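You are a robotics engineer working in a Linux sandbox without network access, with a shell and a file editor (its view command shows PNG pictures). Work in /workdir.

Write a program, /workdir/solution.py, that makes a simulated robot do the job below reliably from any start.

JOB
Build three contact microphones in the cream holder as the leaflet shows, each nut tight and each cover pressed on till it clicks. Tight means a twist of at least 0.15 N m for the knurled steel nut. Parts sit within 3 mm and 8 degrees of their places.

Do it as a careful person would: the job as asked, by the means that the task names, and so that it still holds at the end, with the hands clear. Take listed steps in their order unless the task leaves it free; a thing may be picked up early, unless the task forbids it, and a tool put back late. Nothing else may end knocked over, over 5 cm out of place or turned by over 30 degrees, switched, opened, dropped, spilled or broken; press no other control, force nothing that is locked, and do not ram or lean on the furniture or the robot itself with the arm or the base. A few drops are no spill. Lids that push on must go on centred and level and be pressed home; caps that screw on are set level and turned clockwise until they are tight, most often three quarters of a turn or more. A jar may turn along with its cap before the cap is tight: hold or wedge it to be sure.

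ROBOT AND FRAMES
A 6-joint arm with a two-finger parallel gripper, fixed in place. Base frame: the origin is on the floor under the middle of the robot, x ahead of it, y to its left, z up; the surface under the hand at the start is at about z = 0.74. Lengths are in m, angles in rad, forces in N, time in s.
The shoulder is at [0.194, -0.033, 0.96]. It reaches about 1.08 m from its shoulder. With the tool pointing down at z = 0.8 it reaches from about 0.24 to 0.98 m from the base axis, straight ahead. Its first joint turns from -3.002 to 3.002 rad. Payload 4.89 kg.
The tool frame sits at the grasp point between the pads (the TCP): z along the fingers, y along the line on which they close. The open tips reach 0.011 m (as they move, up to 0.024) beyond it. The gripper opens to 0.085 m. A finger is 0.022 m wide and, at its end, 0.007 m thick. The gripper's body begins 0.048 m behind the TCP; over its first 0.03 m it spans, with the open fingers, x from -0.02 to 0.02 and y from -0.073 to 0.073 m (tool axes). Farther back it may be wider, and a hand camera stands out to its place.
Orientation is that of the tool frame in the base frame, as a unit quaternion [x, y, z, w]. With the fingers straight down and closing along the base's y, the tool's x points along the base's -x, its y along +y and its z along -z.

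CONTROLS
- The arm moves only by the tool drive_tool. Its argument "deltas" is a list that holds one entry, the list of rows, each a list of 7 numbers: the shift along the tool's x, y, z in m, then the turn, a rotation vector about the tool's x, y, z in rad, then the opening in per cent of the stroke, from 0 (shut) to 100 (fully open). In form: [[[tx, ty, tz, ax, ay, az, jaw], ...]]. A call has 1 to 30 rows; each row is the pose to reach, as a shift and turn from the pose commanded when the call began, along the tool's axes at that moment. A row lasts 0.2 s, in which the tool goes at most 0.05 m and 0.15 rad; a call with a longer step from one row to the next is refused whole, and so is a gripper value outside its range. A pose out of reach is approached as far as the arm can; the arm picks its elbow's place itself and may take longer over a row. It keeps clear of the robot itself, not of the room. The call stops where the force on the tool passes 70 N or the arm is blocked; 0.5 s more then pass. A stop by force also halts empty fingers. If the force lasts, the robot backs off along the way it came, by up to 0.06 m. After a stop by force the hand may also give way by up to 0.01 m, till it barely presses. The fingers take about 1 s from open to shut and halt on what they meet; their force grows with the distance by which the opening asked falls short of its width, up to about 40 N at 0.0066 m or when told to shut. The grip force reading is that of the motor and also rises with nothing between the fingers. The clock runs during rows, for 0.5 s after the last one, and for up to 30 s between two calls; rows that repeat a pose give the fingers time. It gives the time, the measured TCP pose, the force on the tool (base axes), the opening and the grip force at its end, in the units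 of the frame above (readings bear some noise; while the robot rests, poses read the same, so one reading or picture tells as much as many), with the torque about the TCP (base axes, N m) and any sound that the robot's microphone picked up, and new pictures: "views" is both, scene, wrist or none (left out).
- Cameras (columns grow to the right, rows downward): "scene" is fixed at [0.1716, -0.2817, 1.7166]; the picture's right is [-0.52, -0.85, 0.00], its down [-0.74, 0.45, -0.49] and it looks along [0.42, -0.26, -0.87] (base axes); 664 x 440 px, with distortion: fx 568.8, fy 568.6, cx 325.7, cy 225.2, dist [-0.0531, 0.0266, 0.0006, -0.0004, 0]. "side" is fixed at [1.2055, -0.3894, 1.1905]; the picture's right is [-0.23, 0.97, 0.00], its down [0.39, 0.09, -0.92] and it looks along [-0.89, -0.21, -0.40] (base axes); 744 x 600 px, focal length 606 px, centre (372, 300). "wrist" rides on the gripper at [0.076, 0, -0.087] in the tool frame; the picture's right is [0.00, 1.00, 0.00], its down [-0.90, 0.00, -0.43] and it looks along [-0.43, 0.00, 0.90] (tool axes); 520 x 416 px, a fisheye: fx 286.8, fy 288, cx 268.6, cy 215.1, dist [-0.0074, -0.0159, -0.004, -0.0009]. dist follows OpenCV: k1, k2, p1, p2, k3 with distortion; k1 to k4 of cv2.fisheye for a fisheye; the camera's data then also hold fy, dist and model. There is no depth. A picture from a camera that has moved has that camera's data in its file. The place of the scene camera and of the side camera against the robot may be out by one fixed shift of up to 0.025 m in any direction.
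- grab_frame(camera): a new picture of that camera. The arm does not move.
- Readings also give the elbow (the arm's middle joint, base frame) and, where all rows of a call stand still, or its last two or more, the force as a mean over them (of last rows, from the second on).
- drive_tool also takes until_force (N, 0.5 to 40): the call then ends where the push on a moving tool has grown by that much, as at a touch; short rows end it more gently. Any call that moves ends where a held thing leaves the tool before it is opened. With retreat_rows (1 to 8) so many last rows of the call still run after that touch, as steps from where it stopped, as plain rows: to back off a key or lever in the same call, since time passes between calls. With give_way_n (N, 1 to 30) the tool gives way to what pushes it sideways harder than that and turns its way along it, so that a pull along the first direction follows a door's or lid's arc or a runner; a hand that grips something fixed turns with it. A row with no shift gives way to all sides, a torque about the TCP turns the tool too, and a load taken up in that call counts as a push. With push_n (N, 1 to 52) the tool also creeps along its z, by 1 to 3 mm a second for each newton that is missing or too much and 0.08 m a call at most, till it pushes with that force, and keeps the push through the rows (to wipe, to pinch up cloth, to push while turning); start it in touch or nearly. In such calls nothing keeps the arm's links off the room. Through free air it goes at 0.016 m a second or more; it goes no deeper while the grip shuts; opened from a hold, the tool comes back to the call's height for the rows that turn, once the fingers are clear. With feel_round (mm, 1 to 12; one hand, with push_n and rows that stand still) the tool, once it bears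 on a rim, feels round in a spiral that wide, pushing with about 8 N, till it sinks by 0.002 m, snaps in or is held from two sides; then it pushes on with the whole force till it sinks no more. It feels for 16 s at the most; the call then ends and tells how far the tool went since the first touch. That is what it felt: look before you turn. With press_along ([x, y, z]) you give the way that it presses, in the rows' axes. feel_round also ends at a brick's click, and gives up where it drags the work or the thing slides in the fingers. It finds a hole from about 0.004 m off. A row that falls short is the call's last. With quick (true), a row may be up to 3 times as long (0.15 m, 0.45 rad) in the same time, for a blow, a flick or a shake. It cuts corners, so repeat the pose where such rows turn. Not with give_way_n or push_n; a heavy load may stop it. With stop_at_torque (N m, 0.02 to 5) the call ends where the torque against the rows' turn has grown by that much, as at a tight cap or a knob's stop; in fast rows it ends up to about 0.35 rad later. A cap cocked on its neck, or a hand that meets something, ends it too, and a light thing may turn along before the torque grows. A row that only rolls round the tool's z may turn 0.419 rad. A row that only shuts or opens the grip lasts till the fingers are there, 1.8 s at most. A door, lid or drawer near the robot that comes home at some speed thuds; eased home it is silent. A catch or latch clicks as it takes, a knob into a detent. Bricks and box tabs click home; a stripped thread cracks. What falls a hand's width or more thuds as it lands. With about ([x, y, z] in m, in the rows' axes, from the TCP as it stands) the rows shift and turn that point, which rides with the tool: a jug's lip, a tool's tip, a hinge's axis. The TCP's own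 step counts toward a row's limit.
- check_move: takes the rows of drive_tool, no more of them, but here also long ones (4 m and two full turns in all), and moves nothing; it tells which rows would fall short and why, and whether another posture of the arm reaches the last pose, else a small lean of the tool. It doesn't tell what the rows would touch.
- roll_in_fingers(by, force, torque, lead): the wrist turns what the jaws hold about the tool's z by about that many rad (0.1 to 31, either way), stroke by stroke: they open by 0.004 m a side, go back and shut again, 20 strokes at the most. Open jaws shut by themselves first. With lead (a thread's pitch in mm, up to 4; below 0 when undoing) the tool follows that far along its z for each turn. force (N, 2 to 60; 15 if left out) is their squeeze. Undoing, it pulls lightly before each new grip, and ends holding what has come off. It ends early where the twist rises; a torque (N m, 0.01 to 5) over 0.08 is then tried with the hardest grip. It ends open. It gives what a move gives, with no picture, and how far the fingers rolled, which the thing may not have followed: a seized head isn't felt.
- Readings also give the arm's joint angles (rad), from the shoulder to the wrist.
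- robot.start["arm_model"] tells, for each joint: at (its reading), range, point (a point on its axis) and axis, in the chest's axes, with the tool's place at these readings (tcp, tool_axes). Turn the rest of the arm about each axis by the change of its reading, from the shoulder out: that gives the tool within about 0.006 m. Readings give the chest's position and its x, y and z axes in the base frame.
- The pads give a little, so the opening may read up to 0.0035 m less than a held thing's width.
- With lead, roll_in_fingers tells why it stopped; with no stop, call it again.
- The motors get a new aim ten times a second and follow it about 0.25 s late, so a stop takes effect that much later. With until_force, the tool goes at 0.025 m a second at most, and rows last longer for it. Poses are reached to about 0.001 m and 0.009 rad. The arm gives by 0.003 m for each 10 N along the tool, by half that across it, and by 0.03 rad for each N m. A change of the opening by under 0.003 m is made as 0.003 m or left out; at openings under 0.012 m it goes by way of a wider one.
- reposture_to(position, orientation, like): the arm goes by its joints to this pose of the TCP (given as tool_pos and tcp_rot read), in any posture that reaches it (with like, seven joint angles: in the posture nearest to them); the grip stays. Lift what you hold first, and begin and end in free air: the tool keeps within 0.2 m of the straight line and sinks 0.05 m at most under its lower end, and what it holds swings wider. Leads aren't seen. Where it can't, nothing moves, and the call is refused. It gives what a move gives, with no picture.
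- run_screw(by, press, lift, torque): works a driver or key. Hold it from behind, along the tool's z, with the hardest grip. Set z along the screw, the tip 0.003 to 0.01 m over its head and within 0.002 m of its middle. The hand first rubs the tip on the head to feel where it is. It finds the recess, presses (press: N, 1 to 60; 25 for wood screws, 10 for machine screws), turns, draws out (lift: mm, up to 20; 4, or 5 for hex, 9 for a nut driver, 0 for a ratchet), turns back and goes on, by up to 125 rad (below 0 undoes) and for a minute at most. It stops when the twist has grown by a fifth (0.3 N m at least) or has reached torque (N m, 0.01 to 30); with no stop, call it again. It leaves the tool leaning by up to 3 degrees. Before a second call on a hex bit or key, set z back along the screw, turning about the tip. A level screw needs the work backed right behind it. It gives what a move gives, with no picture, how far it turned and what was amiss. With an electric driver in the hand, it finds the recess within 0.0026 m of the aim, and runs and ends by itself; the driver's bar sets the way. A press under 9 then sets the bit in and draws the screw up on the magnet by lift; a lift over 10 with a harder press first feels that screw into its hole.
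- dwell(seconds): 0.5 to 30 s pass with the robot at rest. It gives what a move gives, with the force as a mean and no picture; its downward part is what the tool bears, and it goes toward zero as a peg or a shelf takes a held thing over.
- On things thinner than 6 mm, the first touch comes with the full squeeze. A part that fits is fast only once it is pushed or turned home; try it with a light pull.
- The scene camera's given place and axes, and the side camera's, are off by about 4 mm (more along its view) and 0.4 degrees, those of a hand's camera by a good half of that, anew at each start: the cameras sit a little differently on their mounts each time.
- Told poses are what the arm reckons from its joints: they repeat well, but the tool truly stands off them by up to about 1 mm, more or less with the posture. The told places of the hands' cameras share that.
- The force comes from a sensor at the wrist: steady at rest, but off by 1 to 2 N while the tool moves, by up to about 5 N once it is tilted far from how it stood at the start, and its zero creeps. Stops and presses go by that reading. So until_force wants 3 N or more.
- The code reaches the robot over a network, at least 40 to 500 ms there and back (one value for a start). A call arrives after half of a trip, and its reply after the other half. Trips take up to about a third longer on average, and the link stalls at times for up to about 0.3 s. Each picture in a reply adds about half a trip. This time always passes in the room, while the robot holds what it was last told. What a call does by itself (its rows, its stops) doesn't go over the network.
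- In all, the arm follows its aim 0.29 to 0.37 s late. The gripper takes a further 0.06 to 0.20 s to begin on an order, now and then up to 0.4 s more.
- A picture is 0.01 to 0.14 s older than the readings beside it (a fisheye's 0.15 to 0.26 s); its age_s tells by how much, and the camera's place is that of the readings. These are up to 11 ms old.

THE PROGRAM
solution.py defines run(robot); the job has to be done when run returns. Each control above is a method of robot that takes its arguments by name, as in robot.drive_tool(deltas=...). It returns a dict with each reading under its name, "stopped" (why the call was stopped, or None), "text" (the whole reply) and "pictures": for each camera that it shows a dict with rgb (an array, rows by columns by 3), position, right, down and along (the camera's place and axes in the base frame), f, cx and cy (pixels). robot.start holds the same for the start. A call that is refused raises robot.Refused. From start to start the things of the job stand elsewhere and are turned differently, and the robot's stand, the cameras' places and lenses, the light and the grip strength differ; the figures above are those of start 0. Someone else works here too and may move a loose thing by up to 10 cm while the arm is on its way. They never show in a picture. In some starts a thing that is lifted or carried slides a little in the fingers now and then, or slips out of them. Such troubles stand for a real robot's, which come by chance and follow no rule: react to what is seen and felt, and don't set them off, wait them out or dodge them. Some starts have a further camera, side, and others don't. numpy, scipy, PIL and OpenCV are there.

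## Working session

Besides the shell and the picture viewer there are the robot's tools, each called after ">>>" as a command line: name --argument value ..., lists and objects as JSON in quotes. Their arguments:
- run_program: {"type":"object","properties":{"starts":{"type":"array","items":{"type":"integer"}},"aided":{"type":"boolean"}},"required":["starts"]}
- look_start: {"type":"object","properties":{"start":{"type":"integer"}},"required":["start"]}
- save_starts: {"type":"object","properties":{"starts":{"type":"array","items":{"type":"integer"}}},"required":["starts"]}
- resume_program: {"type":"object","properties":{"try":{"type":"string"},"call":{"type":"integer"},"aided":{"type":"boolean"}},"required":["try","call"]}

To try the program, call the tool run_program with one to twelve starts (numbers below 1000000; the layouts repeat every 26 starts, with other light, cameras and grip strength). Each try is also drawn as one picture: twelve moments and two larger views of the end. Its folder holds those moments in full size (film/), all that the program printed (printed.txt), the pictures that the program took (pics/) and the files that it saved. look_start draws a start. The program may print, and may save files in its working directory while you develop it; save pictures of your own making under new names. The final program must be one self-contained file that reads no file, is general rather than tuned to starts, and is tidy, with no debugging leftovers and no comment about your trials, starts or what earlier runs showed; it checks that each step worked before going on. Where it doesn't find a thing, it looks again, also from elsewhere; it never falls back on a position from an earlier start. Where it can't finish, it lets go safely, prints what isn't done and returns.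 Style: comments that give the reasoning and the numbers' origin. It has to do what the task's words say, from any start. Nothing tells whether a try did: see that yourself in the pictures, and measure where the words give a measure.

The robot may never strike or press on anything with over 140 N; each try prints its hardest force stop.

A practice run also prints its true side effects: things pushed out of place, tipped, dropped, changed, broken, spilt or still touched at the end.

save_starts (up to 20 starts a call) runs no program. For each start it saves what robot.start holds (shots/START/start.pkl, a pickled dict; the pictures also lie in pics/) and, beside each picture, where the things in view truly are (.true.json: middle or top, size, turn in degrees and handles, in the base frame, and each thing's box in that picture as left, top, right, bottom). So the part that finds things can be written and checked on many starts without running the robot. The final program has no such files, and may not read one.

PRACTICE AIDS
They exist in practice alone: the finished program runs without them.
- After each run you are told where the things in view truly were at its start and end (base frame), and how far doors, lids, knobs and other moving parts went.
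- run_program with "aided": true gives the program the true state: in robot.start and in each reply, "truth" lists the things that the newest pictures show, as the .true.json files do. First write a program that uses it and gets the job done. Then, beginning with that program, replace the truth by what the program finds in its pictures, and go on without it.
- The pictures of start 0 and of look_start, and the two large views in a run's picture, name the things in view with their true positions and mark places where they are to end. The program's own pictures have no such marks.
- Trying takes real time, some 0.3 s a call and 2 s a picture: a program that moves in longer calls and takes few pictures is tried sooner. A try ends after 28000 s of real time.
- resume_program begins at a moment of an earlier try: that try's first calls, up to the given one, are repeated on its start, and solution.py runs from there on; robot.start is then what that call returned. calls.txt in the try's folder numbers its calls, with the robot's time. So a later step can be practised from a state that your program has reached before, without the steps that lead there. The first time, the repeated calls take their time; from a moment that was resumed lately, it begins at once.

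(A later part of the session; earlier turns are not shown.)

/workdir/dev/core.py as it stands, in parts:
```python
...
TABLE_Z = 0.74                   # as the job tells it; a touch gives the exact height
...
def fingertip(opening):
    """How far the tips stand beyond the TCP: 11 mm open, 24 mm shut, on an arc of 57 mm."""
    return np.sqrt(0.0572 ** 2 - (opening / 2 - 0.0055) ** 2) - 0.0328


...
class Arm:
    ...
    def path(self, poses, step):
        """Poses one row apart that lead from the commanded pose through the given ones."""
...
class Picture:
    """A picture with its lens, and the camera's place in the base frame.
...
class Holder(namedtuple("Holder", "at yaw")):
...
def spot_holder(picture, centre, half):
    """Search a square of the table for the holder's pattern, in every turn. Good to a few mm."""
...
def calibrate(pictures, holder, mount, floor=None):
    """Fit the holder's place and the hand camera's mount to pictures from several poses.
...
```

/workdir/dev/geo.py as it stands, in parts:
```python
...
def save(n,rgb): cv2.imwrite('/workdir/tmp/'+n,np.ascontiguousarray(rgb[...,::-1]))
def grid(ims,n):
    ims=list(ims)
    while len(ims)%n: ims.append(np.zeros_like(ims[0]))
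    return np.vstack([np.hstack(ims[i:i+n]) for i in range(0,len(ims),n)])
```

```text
truly, at the start (base frame, m): microphone foot middle [0.446, -0.598, 0.764], turned -89.0 degrees; pink piezo washer middle [0.643, -0.419, 0.744], turned 39.0 degrees; brass weight middle [0.235, -0.429, 0.745], turned -51.0 degrees; microphone foot middle [0.545, -0.458, 0.764], turned -125.0 degrees; pink piezo washer middle [0.3, -0.652, 0.744], turned -168.0 degrees; purple weight middle [0.473, -0.465, 0.745], turned -124.0 degrees; microphone foot middle [0.697, -0.57, 0.764], turned -72.0 degrees; pink piezo washer middle [0.655, -0.672, 0.744], turned 102.0 degrees; black weight middle [0.575, -0.533, 0.745], turned -107.0 degrees; knurled steel nut middle [0.651, -0.482, 0.744], turned -67.0 degrees; red microphone cover middle [0.29, -0.483, 0.759], turned 16.0 degrees; knurled steel nut middle [0.248, -0.65, 0.744], turned -139.0 degrees; yellow microphone cover middle [0.497, -0.522, 0.759], turned -166.0 degrees; knurled steel nut middle [0.587, -0.586, 0.744], turned 67.0 degrees; blue microphone cover middle [0.503, -0.606, 0.759], turned -29.0 degrees; wooden tray middle [0.065, -0.586, 0.754], turned 180.0 degrees
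truly, at the end (base frame, m): microphone foot middle [0.446, -0.598, 0.764], turned -89.0 degrees; pink piezo washer middle [0.643, -0.419, 0.744], turned 39.0 degrees; brass weight middle [0.235, -0.429, 0.745], turned -51.0 degrees; microphone foot middle [0.545, -0.458, 0.764], turned -125.0 degrees; pink piezo washer middle [0.3, -0.652, 0.744], turned -168.0 degrees; purple weight middle [0.473, -0.465, 0.745], turned -124.0 degrees; microphone foot middle [0.697, -0.57, 0.764], turned -72.0 degrees; pink piezo washer middle [0.655, -0.672, 0.744], turned 102.0 degrees; black weight middle [0.575, -0.533, 0.745], turned -107.0 degrees; knurled steel nut middle [0.651, -0.482, 0.744], turned -67.0 degrees; red microphone cover middle [0.29, -0.483, 0.759], turned 16.0 degrees; knurled steel nut middle [0.248, -0.65, 0.744], turned -139.0 degrees; yellow microphone cover middle [0.497, -0.522, 0.759], turned -166.0 degrees; knurled steel nut middle [0.587, -0.586, 0.744], turned 67.0 degrees; blue microphone cover middle [0.503, -0.606, 0.759], turned -29.0 degrees; microphone leaflet middle [0.517, -0.891, 0.873], turned -178.0 degrees
 [0.5, 0.7, -0.1] None 0.0851
survey 90 0 10.7 [ 0.4639 -0.5218  0.9389] [0.4 0.3 0.3] [-0.4, -0.1, 0.0] None 0.0851
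survey 90 0 13.3 [ 0.6338 -0.5213  0.9391] [0.3 0.8 0.5] [-0.4, 0.3, -0.1] None 0.0851
survey 90 3 15.9 [ 0.6334 -0.6812  0.9396] [-0.1  0.5 -0.1] [-0.1, 0.5, -0.1] None 0.0851
survey 90 0 18.5 [ 0.4637 -0.6916  0.9392] [0.2 0.5 0.6] [0.6, -0.3, -0.1] None 0.0851
survey 90 0 21.0 [ 0.2935 -0.6917  0.9384] [ 0.   0.4 -0.2] [0.4, 0.1, -0.3] None 0.0851
0.9341759085655212 Holder(at=array([ 0.4545, -0.7035,  0.74  ]), yaw=np.float64(0.0))
cal 184 0 25.6 [ 0.4962 -0.7001  0.8604] [0.5 0.3 0.4] [0.4, 0.4, -0.2] None 0.0851
cal 119 0 29.2 [ 0.4749 -0.7395  0.8603] [ 0.2 -0.   0.3] [0.2, 0.4, -0.1] None 0.0851
cal 54 0 32.9 [ 0.4308 -0.7374  0.8604] [ 0.4 -0.4  0.4] [0.2, 0.6, 0.2] None 0.0851
cal -46 0 37.2 [ 0.4259 -0.6736  0.86  ] [0.2 0.4 0. ] [0.1, -0.1, -0.5] None 0.0851
Holder(at=array([ 0.4571, -0.7007,  0.7371]), yaw=np.float64(-0.0003696015190584432)) [ 0.0013 -0.0036  0.0019 -0.002   0.0009  0.001 ] 0.8601190476190477
over 43.3 [ 0.3855 -0.7006  0.7773] [0.4 0.1 0. ] [0.4, 0.3, 0.3] None 0.0
touch 46.0 [ 0.3857 -0.7004  0.7741] [0.6 0.3 0. ] [0.2, 0.1, 0.5] stopped in row 8: the force on the tool changed by as much as was asked; the commanded pose now lies on the row's line, as far along as the tool got 0.0
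press 47.9 [ 0.3857 -0.7004  0.774 ] [0.6 0.3 1.9] [-0.2, 1.3, 4.1] None 0.0
0.7499650371037269 Holder(at=array([ 0.4571, -0.7007,  0.74  ]), yaw=np.float64(-3.1203342817438356e-05)) [ 0.0013 -0.0025 -0.0007 -0.0024  0.001   0.0007] 0.8571428571428571
15
close microphone foot 52.7 [ 0.4462 -0.5977  0.8386] [ 0.2  0.3 -0.4] [0.3, -0.1, 0.1] None 0.0459
close pink piezo washer 56.3 [ 0.6432 -0.4188  0.8389] [ 0.2  0.2 -0.1] [0.1, 0.0, 0.3] None 0.0367
close brass weight 60.5 [ 0.2349 -0.4288  0.8385] [-0.1  0.2 -0.5] [0.2, -0.1, 0.0] None 0.0367
close purple weight 63.9 [ 0.4731 -0.4648  0.839 ] [0.1 0.2 0. ] [0.3, 0.2, -0.1] None 0.0367
close black weight 66.7 [ 0.5752 -0.5327  0.8388] [ 0.2  0.3 -0.2] [0.0, 0.3, 0.1] None 0.0367
close knurled steel nut 71.5 [ 0.6507 -0.481   0.8391] [-0.3  1.   0.1] [0.3, 0.7, 0.2] None 0.0367
close red microphone cover 76.4 [ 0.29   -0.4828  0.8387] [ 0.   0.2 -0.3] [0.3, -0.1, 0.0] None 0.0459
close yellow microphone cover 81.1 [ 0.4968 -0.522   0.8387] [-0.2  0.  -0.3] [0.8, 0.0, 0.4] None 0.0459
close blue microphone cover 83.7 [ 0.503  -0.6059  0.8385] [ 0.   0.1 -0.5] [0.0, 0.2, 0.0] None 0.0459

start 9: the program ran to its end; ended at 71 s after 22 calls; force stops 0; side effects: none; picture: runs/010_start9/film.png
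truly, at the start (base frame, m): microphone foot middle [0.473, -0.47, 0.764], turned -173.0 degrees; pink piezo washer middle [0.444, -0.416, 0.744], turned -174.0 degrees; brass weight middle [0.307, -0.584, 0.745], turned 146.0 degrees; microphone foot middle [0.647, -0.608, 0.764], turned -47.0 degrees; pink piezo washer middle [0.69, -0.511, 0.744], turned -99.0 degrees; purple weight middle [0.394, -0.61, 0.745], turned -25.0 degrees; microphone foot middle [0.735, -0.56, 0.764], turned 2.0 degrees; pink piezo washer middle [0.498, -0.612, 0.744], turned 2.0 degrees; black weight middle [0.581, -0.592, 0.745], turned -172.0 degrees; knurled steel nut middle [0.375, -0.775, 0.744], turned -24.0 degrees; red microphone cover middle [0.541, -0.533, 0.759], turned -12.0 degrees; knurled steel nut middle [0.558, -0.446, 0.744], turned 155.0 degrees; yellow microphone cover middle [0.389, -0.526, 0.759], turned -62.0 degrees; knurled steel nut middle [0.689, -0.449, 0.744], turned -40.0 degrees; blue microphone cover middle [0.328, -0.493, 0.759], turned 65.0 degrees
truly, at the end (base frame, m): microphone foot middle [0.473, -0.47, 0.764], turned -173.0 degrees; pink piezo washer middle [0.444, -0.416, 0.744], turned -174.0 degrees; brass weight middle [0.307, -0.584, 0.745], turned 146.0 degrees; microphone foot middle [0.647, -0.608, 0.764], turned -47.0 degrees; pink piezo washer middle [0.69, -0.511, 0.744], turned -99.0 degrees; purple weight middle [0.394, -0.61, 0.745], turned -25.0 degrees; microphone foot middle [0.735, -0.56, 0.764], turned 2.0 degrees; pink piezo washer middle [0.498, -0.612, 0.744], turned 2.0 degrees; black weight middle [0.581, -0.592, 0.745], turned -172.0 degrees; knurled steel nut middle [0.375, -0.775, 0.744], turned -24.0 degrees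; red microphone cover middle [0.541, -0.533, 0.759], turned -12.0 degrees; knurled steel nut middle [0.558, -0.446, 0.744], turned 155.0 degrees; yellow microphone cover middle [0.389, -0.526, 0.759], turned -62.0 degrees; knurled steel nut middle [0.689, -0.449, 0.744], turned -40.0 degrees; blue microphone cover middle [0.328, -0.493, 0.759], turned 65.0 degrees; wooden tray middle [0.115, -0.586, 0.754], turned 180.0 degrees
 yaw=np.float64(0.0))
survey 90 0 7.8 [ 0.3323 -0.5014  0.9387] [-0.2 -0.3  0.1] [0.2, 0.6, 0.0] None 0.0851
survey 90 0 9.9 [ 0.5025 -0.5007  0.9389] [0.  0.4 0.3] [0.0, 0.2, -0.4] None 0.0851
survey 90 0 12.1 [ 0.6724 -0.501   0.9392] [-0.1  0.1  0.6] [-0.1, -0.1, -0.2] None 0.0851
survey 90 6 14.2 [ 0.6722 -0.6502  0.9405] [-0.3  0.   0.3] [0.1, 0.3, -0.1] None 0.0851
survey 90 0 16.4 [ 0.5021 -0.6708  0.9391] [-0.4  0.3  0.5] [0.5, -0.2, 0.2] None 0.0851
survey 90 0 18.5 [ 0.3319 -0.6709  0.9387] [-0.6  0.2  0.1] [0.5, -0.1, -0.1] None 0.0851
0.9409468770027161 Holder(at=array([ 0.5025, -0.7005,  0.74  ]), yaw=np.float64(0.0))
cal 187 0 22.6 [ 0.5435 -0.695   0.8609] [0.1 0.3 0.9] [-0.5, -0.3, -0.3] None 0.0851
cal 122 0 25.8 [ 0.5242 -0.7356  0.8605] [-0.3 -0.2  0.5] [0.1, 0.5, -0.2] None 0.0851
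cal 57 0 28.9 [ 0.4795 -0.735   0.8606] [-0.7  0.2  0.6] [0.5, 0.1, -0.1] None 0.0851
cal -43 0 32.9 [ 0.4715 -0.6725  0.8604] [-0.7 -0.   0.4] [0.5, -0.6, -0.3] None 0.0851
Holder(at=array([ 0.5072, -0.7015,  0.7387]), yaw=np.float64(-0.0015730919535894704)) [ 0.0016  0.0001  0.0046 -0.004   0.0019  0.0044] 0.8273809523809523
over 38.5 [ 0.4346 -0.7013  0.7793] [-0.6  0.1  0.4] [0.5, -0.2, 0.4] None 0.0
touch 41.0 [ 0.4346 -0.7014  0.7743] [-0.6 -0.   0. ] [0.0, -0.3, 0.4] stopped in row 9: the force on the tool changed by as much as was asked; the commanded pose now lies on the row's line, as far along as the tool got 0.0
press 42.6 [ 0.4346 -0.7014  0.7743] [-0.6 -0.   2. ] [-0.6, 0.9, 4.3] None 0.0
0.7501650371037268 Holder(at=array([ 0.5072, -0.7015,  0.7402]), yaw=np.float64(-0.0011595101493929484)) [ 0.0016  0.0006  0.0033 -0.0045  0.002   0.004 ] 0.8303571428571429
15
close microphone foot 48.2 [ 0.4727 -0.4697  0.8389] [-0.3  0.3 -0.1] [0.2, -0.3, 0.0] None 0.0461
close pink piezo washer 52.8 [ 0.4436 -0.4154  0.8387] [-0.4  0.6 -0.3] [0.3, -0.1, 0.3] None 0.0368
close brass weight 55.5 [ 0.3064 -0.5839  0.8388] [-0.6  0.1 -0.2] [0.1, 0.2, -0.1] None 0.0368
close purple weight 58.5 [ 0.3934 -0.6098  0.8391] [-0.6  0.2  0.1] [0.1, 0.0, 0.6] None 0.0368
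close black weight 61.2 [ 0.5811 -0.5918  0.8385] [ 0.1  0.2 -0.5] [-0.1, -0.2, 0.8] None 0.0368
close knurled steel nut 64.3 [ 0.3746 -0.7753  0.8392] [-0.4 -0.3  0.2] [0.2, 0.0, 0.5] None 0.0368
close red microphone cover 67.5 [ 0.5409 -0.5328  0.8388] [-0.1  0.2 -0.2] [-0.2, -0.4, 0.2] None 0.0461
close blue microphone cover 70.8 [ 0.3273 -0.4924  0.8388] [-0.7  0.6 -0.2] [-0.1, 0.1, 0.4] None 0.0461

start 11: the program ran to its end; ended at 67 s after 22 calls; force stops 0; side effects: none; picture: runs/010_start11/film.png
truly, at the start (base frame, m): microphone foot middle [0.689, -0.486, 0.764], turned -94.0 degrees; pink piezo washer middle [0.501, -0.438, 0.744], turned -90.0 degrees; brass weight middle [0.604, -0.465, 0.745], turned 34.0 degrees; microphone foot middle [0.688, -0.603, 0.764], turned 110.0 degrees; pink piezo washer middle [0.61, -0.522, 0.744], turned -111.0 degrees; purple weight middle [0.553, -0.503, 0.745], turned 79.0 degrees; microphone foot middle [0.626, -0.614, 0.764], turned 91.0 degrees; pink piezo washer middle [0.674, -0.693, 0.744], turned 10.0 degrees; black weight middle [0.373, -0.626, 0.745], turned 137.0 degrees; knurled steel nut middle [0.474, -0.563, 0.744], turned -137.0 degrees; red microphone cover middle [0.334, -0.46, 0.759], turned 104.0 degrees; knurled steel nut middle [0.319, -0.541, 0.744], turned -166.0 degrees; yellow microphone cover middle [0.407, -0.535, 0.759], turned 31.0 degrees; knurled steel nut middle [0.561, -0.599, 0.744], turned 51.0 degrees; blue microphone cover middle [0.321, -0.713, 0.759], turned -131.0 degrees; yellow guard cage middle [0.825, -0.506, 0.779], turned -180.0 degrees
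truly, at the end (base frame, m): microphone foot middle [0.689, -0.486, 0.764], turned -94.0 degrees; pink piezo washer middle [0.501, -0.438, 0.744], turned -90.0 degrees; brass weight middle [0.604, -0.465, 0.745], turned 34.0 degrees; microphone foot middle [0.688, -0.603, 0.764], turned 110.0 degrees; pink piezo washer middle [0.61, -0.522, 0.744], turned -111.0 degrees; purple weight middle [0.553, -0.503, 0.745], turned 79.0 degrees; microphone foot middle [0.626, -0.614, 0.764], turned 91.0 degrees; pink piezo washer middle [0.674, -0.693, 0.744], turned 10.0 degrees; black weight middle [0.373, -0.626, 0.745], turned 137.0 degrees; knurled steel nut middle [0.474, -0.563, 0.744], turned -137.0 degrees; red microphone cover middle [0.334, -0.46, 0.759], turned 104.0 degrees; knurled steel nut middle [0.319, -0.541, 0.744], turned -166.0 degrees; yellow microphone cover middle [0.407, -0.535, 0.759], turned 31.0 degrees; knurled steel nut middle [0.561, -0.599, 0.744], turned 51.0 degrees; blue microphone cover middle [0.321, -0.713, 0.759], turned -131.0 degrees; red contact microphone middle [0.14, -0.781, 0.752], turned 180.0 degrees
yaw=np.float64(0.0))
survey 90 0 7.7 [ 0.3446 -0.5223  0.9386] [ 0.1 -0.2  0. ] [0.0, 0.1, 0.0] None 0.0853
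survey 90 0 9.7 [ 0.5147 -0.5223  0.939 ] [ 0.2 -0.2  0.4] [-0.1, -0.3, -0.2] None 0.0853
survey 90 0 11.7 [ 0.6845 -0.5221  0.9382] [ 0.   0.  -0.4] [-0.3, -0.1, 0.0] None 0.0853
survey 90 9 13.8 [ 0.684  -0.6603  0.9401] [-0.5  0.5 -0.1] [-0.7, 0.4, 0.5] None 0.0853
survey 90 0 15.8 [ 0.5146 -0.6922  0.9386] [ 0.1 -0.1  0. ] [0.2, -0.2, 0.0] None 0.0853
survey 90 0 17.8 [ 0.3444 -0.6922  0.9389] [-0.1 -0.1  0.3] [0.3, -0.2, -0.6] None 0.0853
0.9229543805122375 Holder(at=array([ 0.5025, -0.7005,  0.74  ]), yaw=np.float64(0.0))
cal 187 0 21.8 [ 0.5436 -0.6954  0.8602] [ 0.2 -0.1  0.2] [0.0, -0.5, -0.3] None 0.0853
cal 122 0 24.8 [ 0.5248 -0.7354  0.8601] [ 0.3 -0.   0.1] [0.3, 0.3, -0.3] None 0.0853
cal 57 0 27.8 [ 0.4803 -0.7351  0.8607] [0.1 0.1 0.7] [0.5, 0.0, -0.1] None 0.0853
cal -43 0 31.7 [ 0.4721 -0.673   0.8601] [-0.1 -0.5  0.1] [-0.1, 0.0, -0.1] None 0.0853
Holder(at=array([ 0.5075, -0.7009,  0.7409]), yaw=np.float64(0.00044033348446533216)) [ 0.0013 -0.      0.0048 -0.0011  0.001   0.0053] 0.8234126984126984
over 37.2 [ 0.4356 -0.7006  0.7812] [0.1 0.3 0.1] [0.3, -0.5, -0.4] None 0.0
touch 40.1 [ 0.4355 -0.7006  0.774 ] [-0.   0.3  0. ] [0.1, -0.5, 0.3] stopped in row 12: the force on the tool changed by as much as was asked; the commanded pose now lies on the row's line, as far along as the tool got 0.0
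press 41.6 [ 0.4355 -0.7006  0.774 ] [-0.   0.3  2. ] [-0.1, 0.6, 4.0] None 0.0
0.7498650371037269 Holder(at=array([ 0.5075, -0.7009,  0.7399]), yaw=np.float64(-1.0167260583024908e-05)) [ 0.0013 -0.0004  0.0058 -0.0007  0.0009  0.0057] 0.8253968253968254
15
close microphone foot 47.0 [ 0.6889 -0.4856  0.8388] [-0.1  0.4 -0.2] [0.2, 0.0, 0.3] None 0.046
close pink piezo washer 50.8 [ 0.5015 -0.4386  0.8389] [ 0.5 -0.6 -0.1] [-0.2, -0.3, -0.2] None 0.0369
close brass weight 53.6 [ 0.6038 -0.4651  0.8384] [-0.2 -0.1 -0.6] [0.2, -0.1, 0.4] None 0.0369
close purple weight 56.0 [ 0.5526 -0.5029  0.8388] [-0.4  0.1 -0.2] [0.3, 0.1, 0.1] None 0.0369
close black weight 58.6 [ 0.3726 -0.6267  0.8385] [-0.4 -0.7 -0.5] [0.3, -0.1, 0.2] None 0.0369
close knurled steel nut 61.2 [ 0.474  -0.563   0.8385] [ 0.   0.  -0.5] [0.2, -0.2, 0.3] None 0.0369
close red microphone cover 63.6 [ 0.3341 -0.4605  0.8389] [ 0.1 -0.5 -0.1] [-0.1, -0.5, 0.0] None 0.046
close blue microphone cover 66.9 [ 0.3206 -0.7133  0.8389] [-0.4 -0.3 -0.1] [0.1, -0.2, 0.4] None 0.046

start 12: the program ran to its end; ended at 66 s after 22 calls; force stops 0; side effects: none; picture: runs/010_start12/film.png
truly, at the start (base frame, m): microphone foot middle [0.63, -0.599, 0.764], turned 91.0 degrees; pink piezo washer middle [0.209, -0.509, 0.744], turned 80.0 degrees; brass weight middle [0.244, -0.645, 0.745], turned 158.0 degrees; microphone foot middle [0.273, -0.528, 0.764], turned 33.0 degrees; pink piezo washer middle [0.568, -0.458, 0.744], turned 148.0 degrees; purple weight middle [0.351, -0.62, 0.745], turned 167.0 degrees; microphone foot middle [0.299, -0.601, 0.764], turned 113.0 degrees; pink piezo washer middle [0.281, -0.473, 0.744], turned -20.0 degrees; black weight middle [0.349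, -0.507, 0.745], turned -32.0 degrees; knurled steel nut middle [0.369, -0.555, 0.744], turned 110.0 degrees; red microphone cover middle [0.365, -0.45, 0.759], turned 42.0 degrees; knurled steel nut middle [0.531, -0.573, 0.744], turned -65.0 degrees; yellow microphone cover middle [0.211, -0.574, 0.759], turned 169.0 degrees; knurled steel nut middle [0.423, -0.551, 0.744], turned 29.0 degrees; blue microphone cover middle [0.178, -0.418, 0.759], turned -175.0 degrees; yellow guard cage middle [0.725, -0.506, 0.779], turned -180.0 degrees
truly, at the end (base frame, m): microphone foot middle [0.63, -0.599, 0.764], turned 91.0 degrees; pink piezo washer middle [0.209, -0.509, 0.744], turned 80.0 degrees; brass weight middle [0.244, -0.645, 0.745], turned 158.0 degrees; microphone foot middle [0.273, -0.528, 0.764], turned 33.0 degrees; pink piezo washer middle [0.568, -0.458, 0.744], turned 148.0 degrees; purple weight middle [0.351, -0.62, 0.745], turned 167.0 degrees; microphone foot middle [0.299, -0.601, 0.764], turned 113.0 degrees; pink piezo washer middle [0.281, -0.473, 0.744], turned -20.0 degrees; black weight middle [0.349, -0.507, 0.745], turned -32.0 degrees; knurled steel nut middle [0.369, -0.555, 0.744], turned 110.0 degrees; red microphone cover middle [0.365, -0.45, 0.759], turned 42.0 degrees; knurled steel nut middle [0.531, -0.573, 0.744], turned -65.0 degrees; yellow microphone cover middle [0.211, -0.574, 0.759], turned 169.0 degrees; knurled steel nut middle [0.423, -0.551, 0.744], turned 29.0 degrees; blue microphone cover middle [0.178, -0.418, 0.759], turned -175.0 degrees; wooden tray middle [0.015, -0.586, 0.754], turned 180.0 degrees
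at=array([ 0.4035, -0.7185,  0.74  ]), yaw=np.float64(0.0))
survey 90 0 7.9 [ 0.2332 -0.5341  0.9379] [-0.3  0.  -0.7] [0.0, 1.4, 0.6] None 0.085
survey 90 0 9.8 [ 0.4038 -0.5334  0.9381] [ 0.3  0.7 -0.5] [-1.3, 0.6, 0.6] None 0.085
survey 90 0 11.8 [ 0.5735 -0.5334  0.9379] [ 0.   0.7 -0.7] [-0.7, 0.5, 0.0] None 0.085
survey 90 0 13.8 [ 0.5731 -0.7041  0.9381] [-0.4  0.  -0.5] [-0.2, 1.0, 0.3] None 0.085
survey 90 0 15.8 [ 0.4034 -0.7039  0.938 ] [-0.1  0.2 -0.6] [0.6, 0.5, 0.2] None 0.085
survey 90 0 17.8 [ 0.233  -0.7036  0.9378] [-0.5  0.5 -0.8] [0.7, 0.8, -0.4] None 0.085
0.9536169767379761 Holder(at=array([ 0.4065, -0.7005,  0.74  ]), yaw=np.float64(0.0))
cal 181 0 21.5 [ 0.4476 -0.6989  0.8596] [-0.2  0.6 -0.4] [-1.1, 1.2, 0.0] None 0.085
cal 116 0 24.5 [ 0.4249 -0.737   0.8596] [ 0.1  0.5 -0.4] [0.1, 0.9, 0.2] None 0.085
cal 51 0 27.4 [ 0.381  -0.7331  0.8594] [ 0.3 -0.4 -0.6] [-0.5, 0.7, 0.4] None 0.085
cal -49 0 31.2 [ 0.379  -0.6698  0.8594] [-0.2 -0.3 -0.6] [0.1, -0.3, 0.2] None 0.085
Holder(at=array([ 0.4079, -0.7004,  0.7381]), yaw=np.float64(0.00046423749089610517)) [-0.0002 -0.      0.0005 -0.0038  0.0006  0.0035] 0.8511904761904762
over 36.7 [ 0.336  -0.6998  0.7773] [ 0.1  0.7 -0.9] [-0.7, 0.4, 0.1] None 0.0
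touch 38.7 [ 0.3361 -0.7001  0.7733] [0.2 0.4 0. ] [-1.0, 0.6, 1.7] stopped in row 7: the force on the tool changed by as much as was asked; the commanded pose now lies on the row's line, as far along as the tool got 0.0
press 40.2 [ 0.3361 -0.7001  0.7733] [0.2 0.4 2. ] [-1.0, 1.7, 5.2] None 0.0
0.7491650371037268 Holder(at=array([ 0.4079, -0.7004,  0.7392]), yaw=np.float64(0.00046041862685941776)) [-0.0002  0.0005 -0.0004 -0.0038  0.0007  0.0035] 0.8541666666666666
15
close microphone foot 44.5 [ 0.6308 -0.5982  0.8392] [0.8 0.8 0.2] [-0.1, -0.1, 0.8] None 0.046
close pink piezo washer 48.1 [ 0.2088 -0.5086  0.839 ] [-0.2  0.4  0. ] [-0.5, 0.7, 0.8] None 0.0371
close brass weight 52.6 [ 0.2442 -0.6448  0.8386] [ 0.2  0.2 -0.4] [-0.5, 0.7, 1.5] None 0.0371
close purple weight 56.4 [ 0.3511 -0.6193  0.8396] [0.1 0.7 0.6] [-0.6, 0.5, 0.9] None 0.0371
close black weight 58.8 [ 0.3493 -0.5068  0.8391] [0.3 0.2 0.1] [-0.6, 0.2, 0.4] None 0.0371
close knurled steel nut 60.8 [ 0.3691 -0.5549  0.8393] [0.1 0.1 0.3] [-0.5, 0.7, 0.7] None 0.0371
close red microphone cover 63.1 [ 0.3652 -0.4497  0.8393] [0.2 0.3 0.3] [-0.9, 0.2, 0.5] None 0.046
close blue microphone cover 65.7 [ 0.1781 -0.4177  0.8393] [0.1 0.3 0.3] [-0.6, 0.9, 0.8] None 0.046

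start 13: the program ran to its end; ended at 78 s after 23 calls; force stops 0; side effects: none; picture: runs/010_start13/film.png
truly, at the start (base frame, m): microphone foot middle [0.53, -0.656, 0.764], turned 25.0 degrees; pink piezo washer middle [0.59, -0.634, 0.744], turned 102.0 degrees; brass weight middle [0.316, -0.587, 0.745], turned -126.0 degrees; microphone foot middle [0.436, -0.687, 0.764], turned 52.0 degrees; pink piezo washer middle [0.416, -0.547, 0.744], turned -56.0 degrees; purple weight middle [0.366, -0.591, 0.745], turned 83.0 degrees; microphone foot middle [0.615, -0.785, 0.764], turned -170.0 degrees; pink piezo washer middle [0.614, -0.696, 0.744], turned -149.0 degrees; black weight middle [0.371, -0.658, 0.745], turned 34.0 degrees; knurled steel nut middle [0.311, -0.648, 0.744], turned -65.0 degrees; red microphone cover middle [0.231, -0.688, 0.759], turned -117.0 degrees; knurled steel nut middle [0.243, -0.566, 0.744], turned 60.0 degrees; yellow microphone cover middle [0.316, -0.716, 0.759], turned 84.0 degrees; knurled steel nut middle [0.514, -0.579, 0.744], turned 74.0 degrees; blue microphone cover middle [0.218, -0.771, 0.759], turned 58.0 degrees; wooden tray middle [0.015, -0.686, 0.754], turned 180.0 degrees
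truly, at the end (base frame, m): microphone foot middle [0.53, -0.656, 0.764], turned 25.0 degrees; pink piezo washer middle [0.59, -0.634, 0.744], turned 102.0 degrees; brass weight middle [0.316, -0.587, 0.745], turned -126.0 degrees; microphone foot middle [0.436, -0.687, 0.764], turned 52.0 degrees; pink piezo washer middle [0.416, -0.547, 0.744], turned -56.0 degrees; purple weight middle [0.366, -0.591, 0.745], turned 83.0 degrees; microphone foot middle [0.615, -0.785, 0.764], turned -170.0 degrees; pink piezo washer middle [0.614, -0.696, 0.744], turned -149.0 degrees; black weight middle [0.371, -0.658, 0.745], turned 34.0 degrees; knurled steel nut middle [0.311, -0.648, 0.744], turned -65.0 degrees; red microphone cover middle [0.231, -0.688, 0.759], turned -117.0 degrees; knurled steel nut middle [0.243, -0.566, 0.744], turned 60.0 degrees; yellow microphone cover middle [0.316, -0.716, 0.759], turned 84.0 degrees; knurled steel nut middle [0.514, -0.579, 0.744], turned 74.0 degrees; blue microphone cover middle [0.218, -0.771, 0.759], turned 58.0 degrees; red contact microphone middle [0.04, -0.881, 0.752], turned 180.0 degrees
=np.float64(0.0))
survey 90 0 7.8 [ 0.2539 -0.6029  0.9387] [-0.6  0.2  0.1] [-0.1, 0.8, 0.1] None 0.0852
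survey 90 0 10.0 [ 0.4246 -0.6033  0.9389] [ 0.1 -0.2  0.3] [0.1, 0.3, -0.4] None 0.0852
survey 90 0 12.2 [ 0.5944 -0.6026  0.9385] [-0.1  0.5 -0.1] [0.2, -0.3, -0.6] None 0.0852
survey 90 9 14.4 [ 0.5938 -0.7414  0.9403] [-0.7  0.4  0.1] [-0.1, 1.3, -0.7] None 0.0852
survey 90 0 16.7 [ 0.4244 -0.773   0.9389] [-0.1  0.1  0.3] [0.3, 0.3, 0.2] None 0.0852
survey 90 0 18.9 [ 0.2535 -0.7726  0.9387] [-1.   0.5  0.1] [0.3, 0.5, -0.9] None 0.0852
0.8623539209365845 Holder(at=array([ 0.4035, -0.7995,  0.74  ]), yaw=np.float64(0.0))
cal 178 0 22.9 [ 0.4445 -0.8008  0.8598] [-0.3 -0.  -0.2] [-0.3, 0.6, 0.4] None 0.0852
cal 113 3 26.1 [ 0.4172 -0.832   0.8621] [-0.3  0.1  0.1] [0.5, 0.5, -0.1] None 0.0852
cal 48 0 29.4 [ 0.3756 -0.8304  0.8603] [-0.4 -0.1  0.3] [-0.2, 0.3, -0.2] None 0.0852
cal -52 0 33.4 [ 0.3772 -0.7672  0.8605] [-0.7 -0.1  0.5] [0.1, -0.6, -0.4] None 0.0852
Holder(at=array([ 0.4078, -0.8003,  0.7395]), yaw=np.float64(0.0013718622560946493)) [ 0.0031 -0.0007 -0.0001 -0.0041 -0.0006 -0.0033] 0.808531746031746
over 40.1 [ 0.335  -0.8003  0.78  ] [-0.8  0.1  0.4] [0.1, 0.1, -0.5] None 0.0
touch 42.9 [ 0.3353 -0.8004  0.7729] [-0.5 -0.   0. ] [0.1, 0.6, 0.7] stopped in row 10: the force on the tool changed by as much as was asked; the commanded pose now lies on the row's line, as far along as the tool got 0.0
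press 44.6 [ 0.3353 -0.8005  0.7729] [-0.5 -0.1  2. ] [-0.4, 1.8, 3.7] None 0.0
0.7487650371037269 Holder(at=array([ 0.4078, -0.8003,  0.7388]), yaw=np.float64(0.0011422546145022066)) [ 0.0031 -0.001   0.0005 -0.0039 -0.0007 -0.003 ] 0.810515873015873
15
close microphone foot 48.9 [ 0.5294 -0.6553  0.8385] [-0.6  0.7 -0.5] [-0.3, 0.0, -0.1] None 0.0464
close pink piezo washer 52.1 [ 0.5896 -0.634   0.8386] [-0.4  0.  -0.4] [-0.1, 0.8, 0.8] None 0.0376
close brass weight 56.3 [ 0.3155 -0.5863  0.8389] [-0.5  0.7 -0.1] [0.2, 0.4, -0.4] None 0.0376
close purple weight 61.6 [ 0.3659 -0.5905  0.8389] [-0.1  0.5 -0.1] [0.2, -0.6, 0.3] None 0.0376
close black weight 66.5 [ 0.3705 -0.6578  0.8391] [-0.5  0.2  0.1] [-0.2, -0.1, 0.1] None 0.0376
close knurled steel nut 71.1 [ 0.3099 -0.6478  0.8389] [-1.1  0.2 -0.1] [-0.1, 0.2, -0.1] None 0.0376
close red microphone cover 75.7 [ 0.2303 -0.6877  0.8391] [-0.7  0.3  0.1] [-0.2, 0.1, 0.2] None 0.0464
close blue microphone cover 78.1 [ 0.2175 -0.7711  0.8396] [-0.5 -0.1  0.6] [0.5, -0.7, 0.3] None 0.0464
```

```bash
cd /workdir; ls runs; du -sh runs; df -h . | tail -1
```

```text
003_start1
004_start0
005_start0
006_start0
007_start0
008_start0
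009_start10
009_start3
010_start0
010_start1
010_start11
010_start12
010_start13
010_start2
010_start4
010_start5
010_start6
010_start7
010_start8
010_start9
446M	runs
/dev/vda        252G  2.0G   80G   3% /
```

```bash
cd /workdir && cat > dev/data.py <<'E'
import sys,glob,pickle,os
sys.path.insert(0,'/workdir/dev')
from geo import save,grid
import importlib, core
from core import *
np.set_printoptions(precision=4,suppress=True,linewidth=200)
NAME={'microphone foot':'foot','pink piezo washer':'piezo washer','knurled steel nut':'nut','red microphone cover':'red cover','blue microphone cover':'blue cover','yellow microphone cover':'yellow cover','black weight':'black weight','purple weight':'purple weight','brass weight':'brass weight'}
def runs(): return sorted(glob.glob('/workdir/runs/009_*')+glob.glob('/workdir/runs/010_*')+glob.glob('/workdir/runs/011_*'),key=lambda s:int(s.split('start')[1]))
def load(run):
    L=pickle.load(open(run+'/log.pkl','rb'))
    T={}
    for r in L:
        for t in r.get('truth',[]):
            if t['name'] in NAME: T[t['name'],tuple(t['centre'])]=(NAME[t['name']],np.array(t['centre']),t['yaw'])
    c=run+'/cal.pkl'
    if not os.path.exists(c):
        P=[Picture(r['pictures']['wrist'],opening=r['grip_width']) for r in L if r['tag'].startswith(('survey','cal'))]
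        _,h=spot_holder(P[4],P[4].at*(1,1,0)+(0,-.09,TABLE_Z),0.2)
        floor=[r for r in L if r['tag']=='touch'][0]['tool_pos'][2]-fingertip(0)
        h,m,s=calibrate(P[3:],h,np.zeros(6),floor)
        pickle.dump((tuple(h),m),open(c,'wb'))
    h,m=pickle.load(open(c,'rb'))
    pics=[(r['tag'],Picture(r['pictures']['wrist'],m,r['grip_width'])) for r in L[1:] if 'wrist' in (r.get('pictures') or {})]
    return Holder(*h),pics,list(T.values()),L[0]
E
cat > /tmp/v.py <<'E'
from data import *
ims=[]
for k,run in enumerate(runs()[:12]):
    h,pics,T,s=load(run)
    p=pics[(2,3,0,5)[k%4]][1]
    im=p.rgb.astype(np.uint8).copy()
    cs,_=cv2.findContours(p.clear.astype(np.uint8),cv2.RETR_LIST,cv2.CHAIN_APPROX_NONE)
    cv2.drawContours(im,cs,-1,(255,0,0),1)
    ims.append(im)
save('a.png',grid(ims,4))
E
PYTHONPATH=dev python3 /tmp/v.py
```

```text
Traceback (most recent call last):
  File "/tmp/v.py", line 1, in <module>
    from data import *
  File "/workdir/dev/data.py", line 3, in <module>
    from geo import save,grid
  File "/workdir/dev/geo.py", line 1, in <module>
    import numpy as np, cv2, pickle, json
ModuleNotFoundError: No module named 'cv2'
```

View /workdir/tmp/a.png

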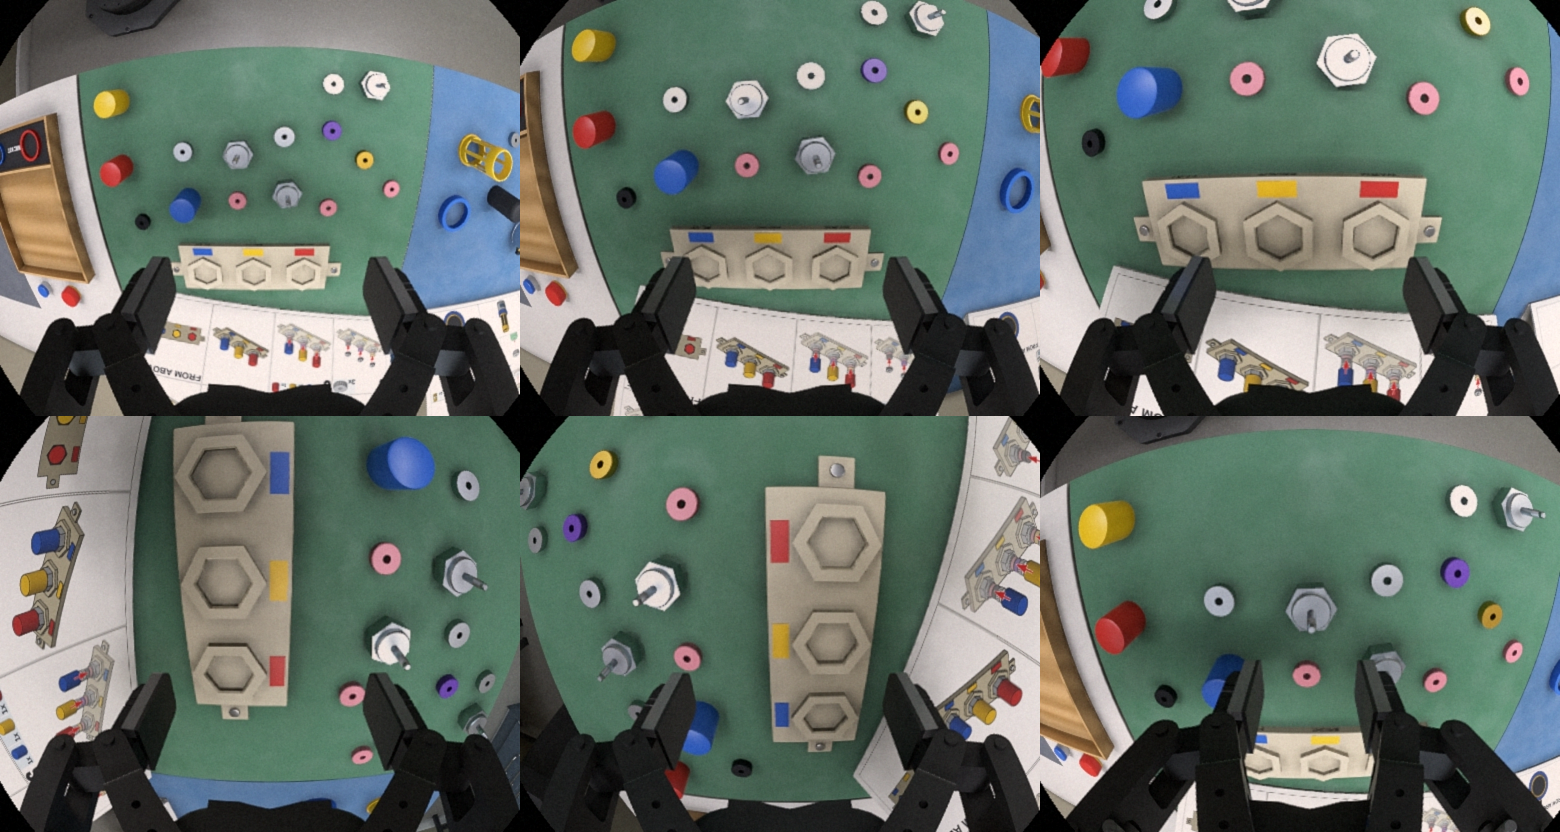

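```bash
cd /workdir && echo $PYTHONPATH && cat > py <<'E'
#!/bin/sh
cd /workdir; cat src/*.py > dev/core.py; PYTHONPATH=/workdir/dev:$PYTHONPATH exec python3 "$@"
E
chmod +x py; time ./py /tmp/v.py && echo ok
```

```text
ok
real	0m6.110s
user	0m6.044s
sys	0m0.266s
```

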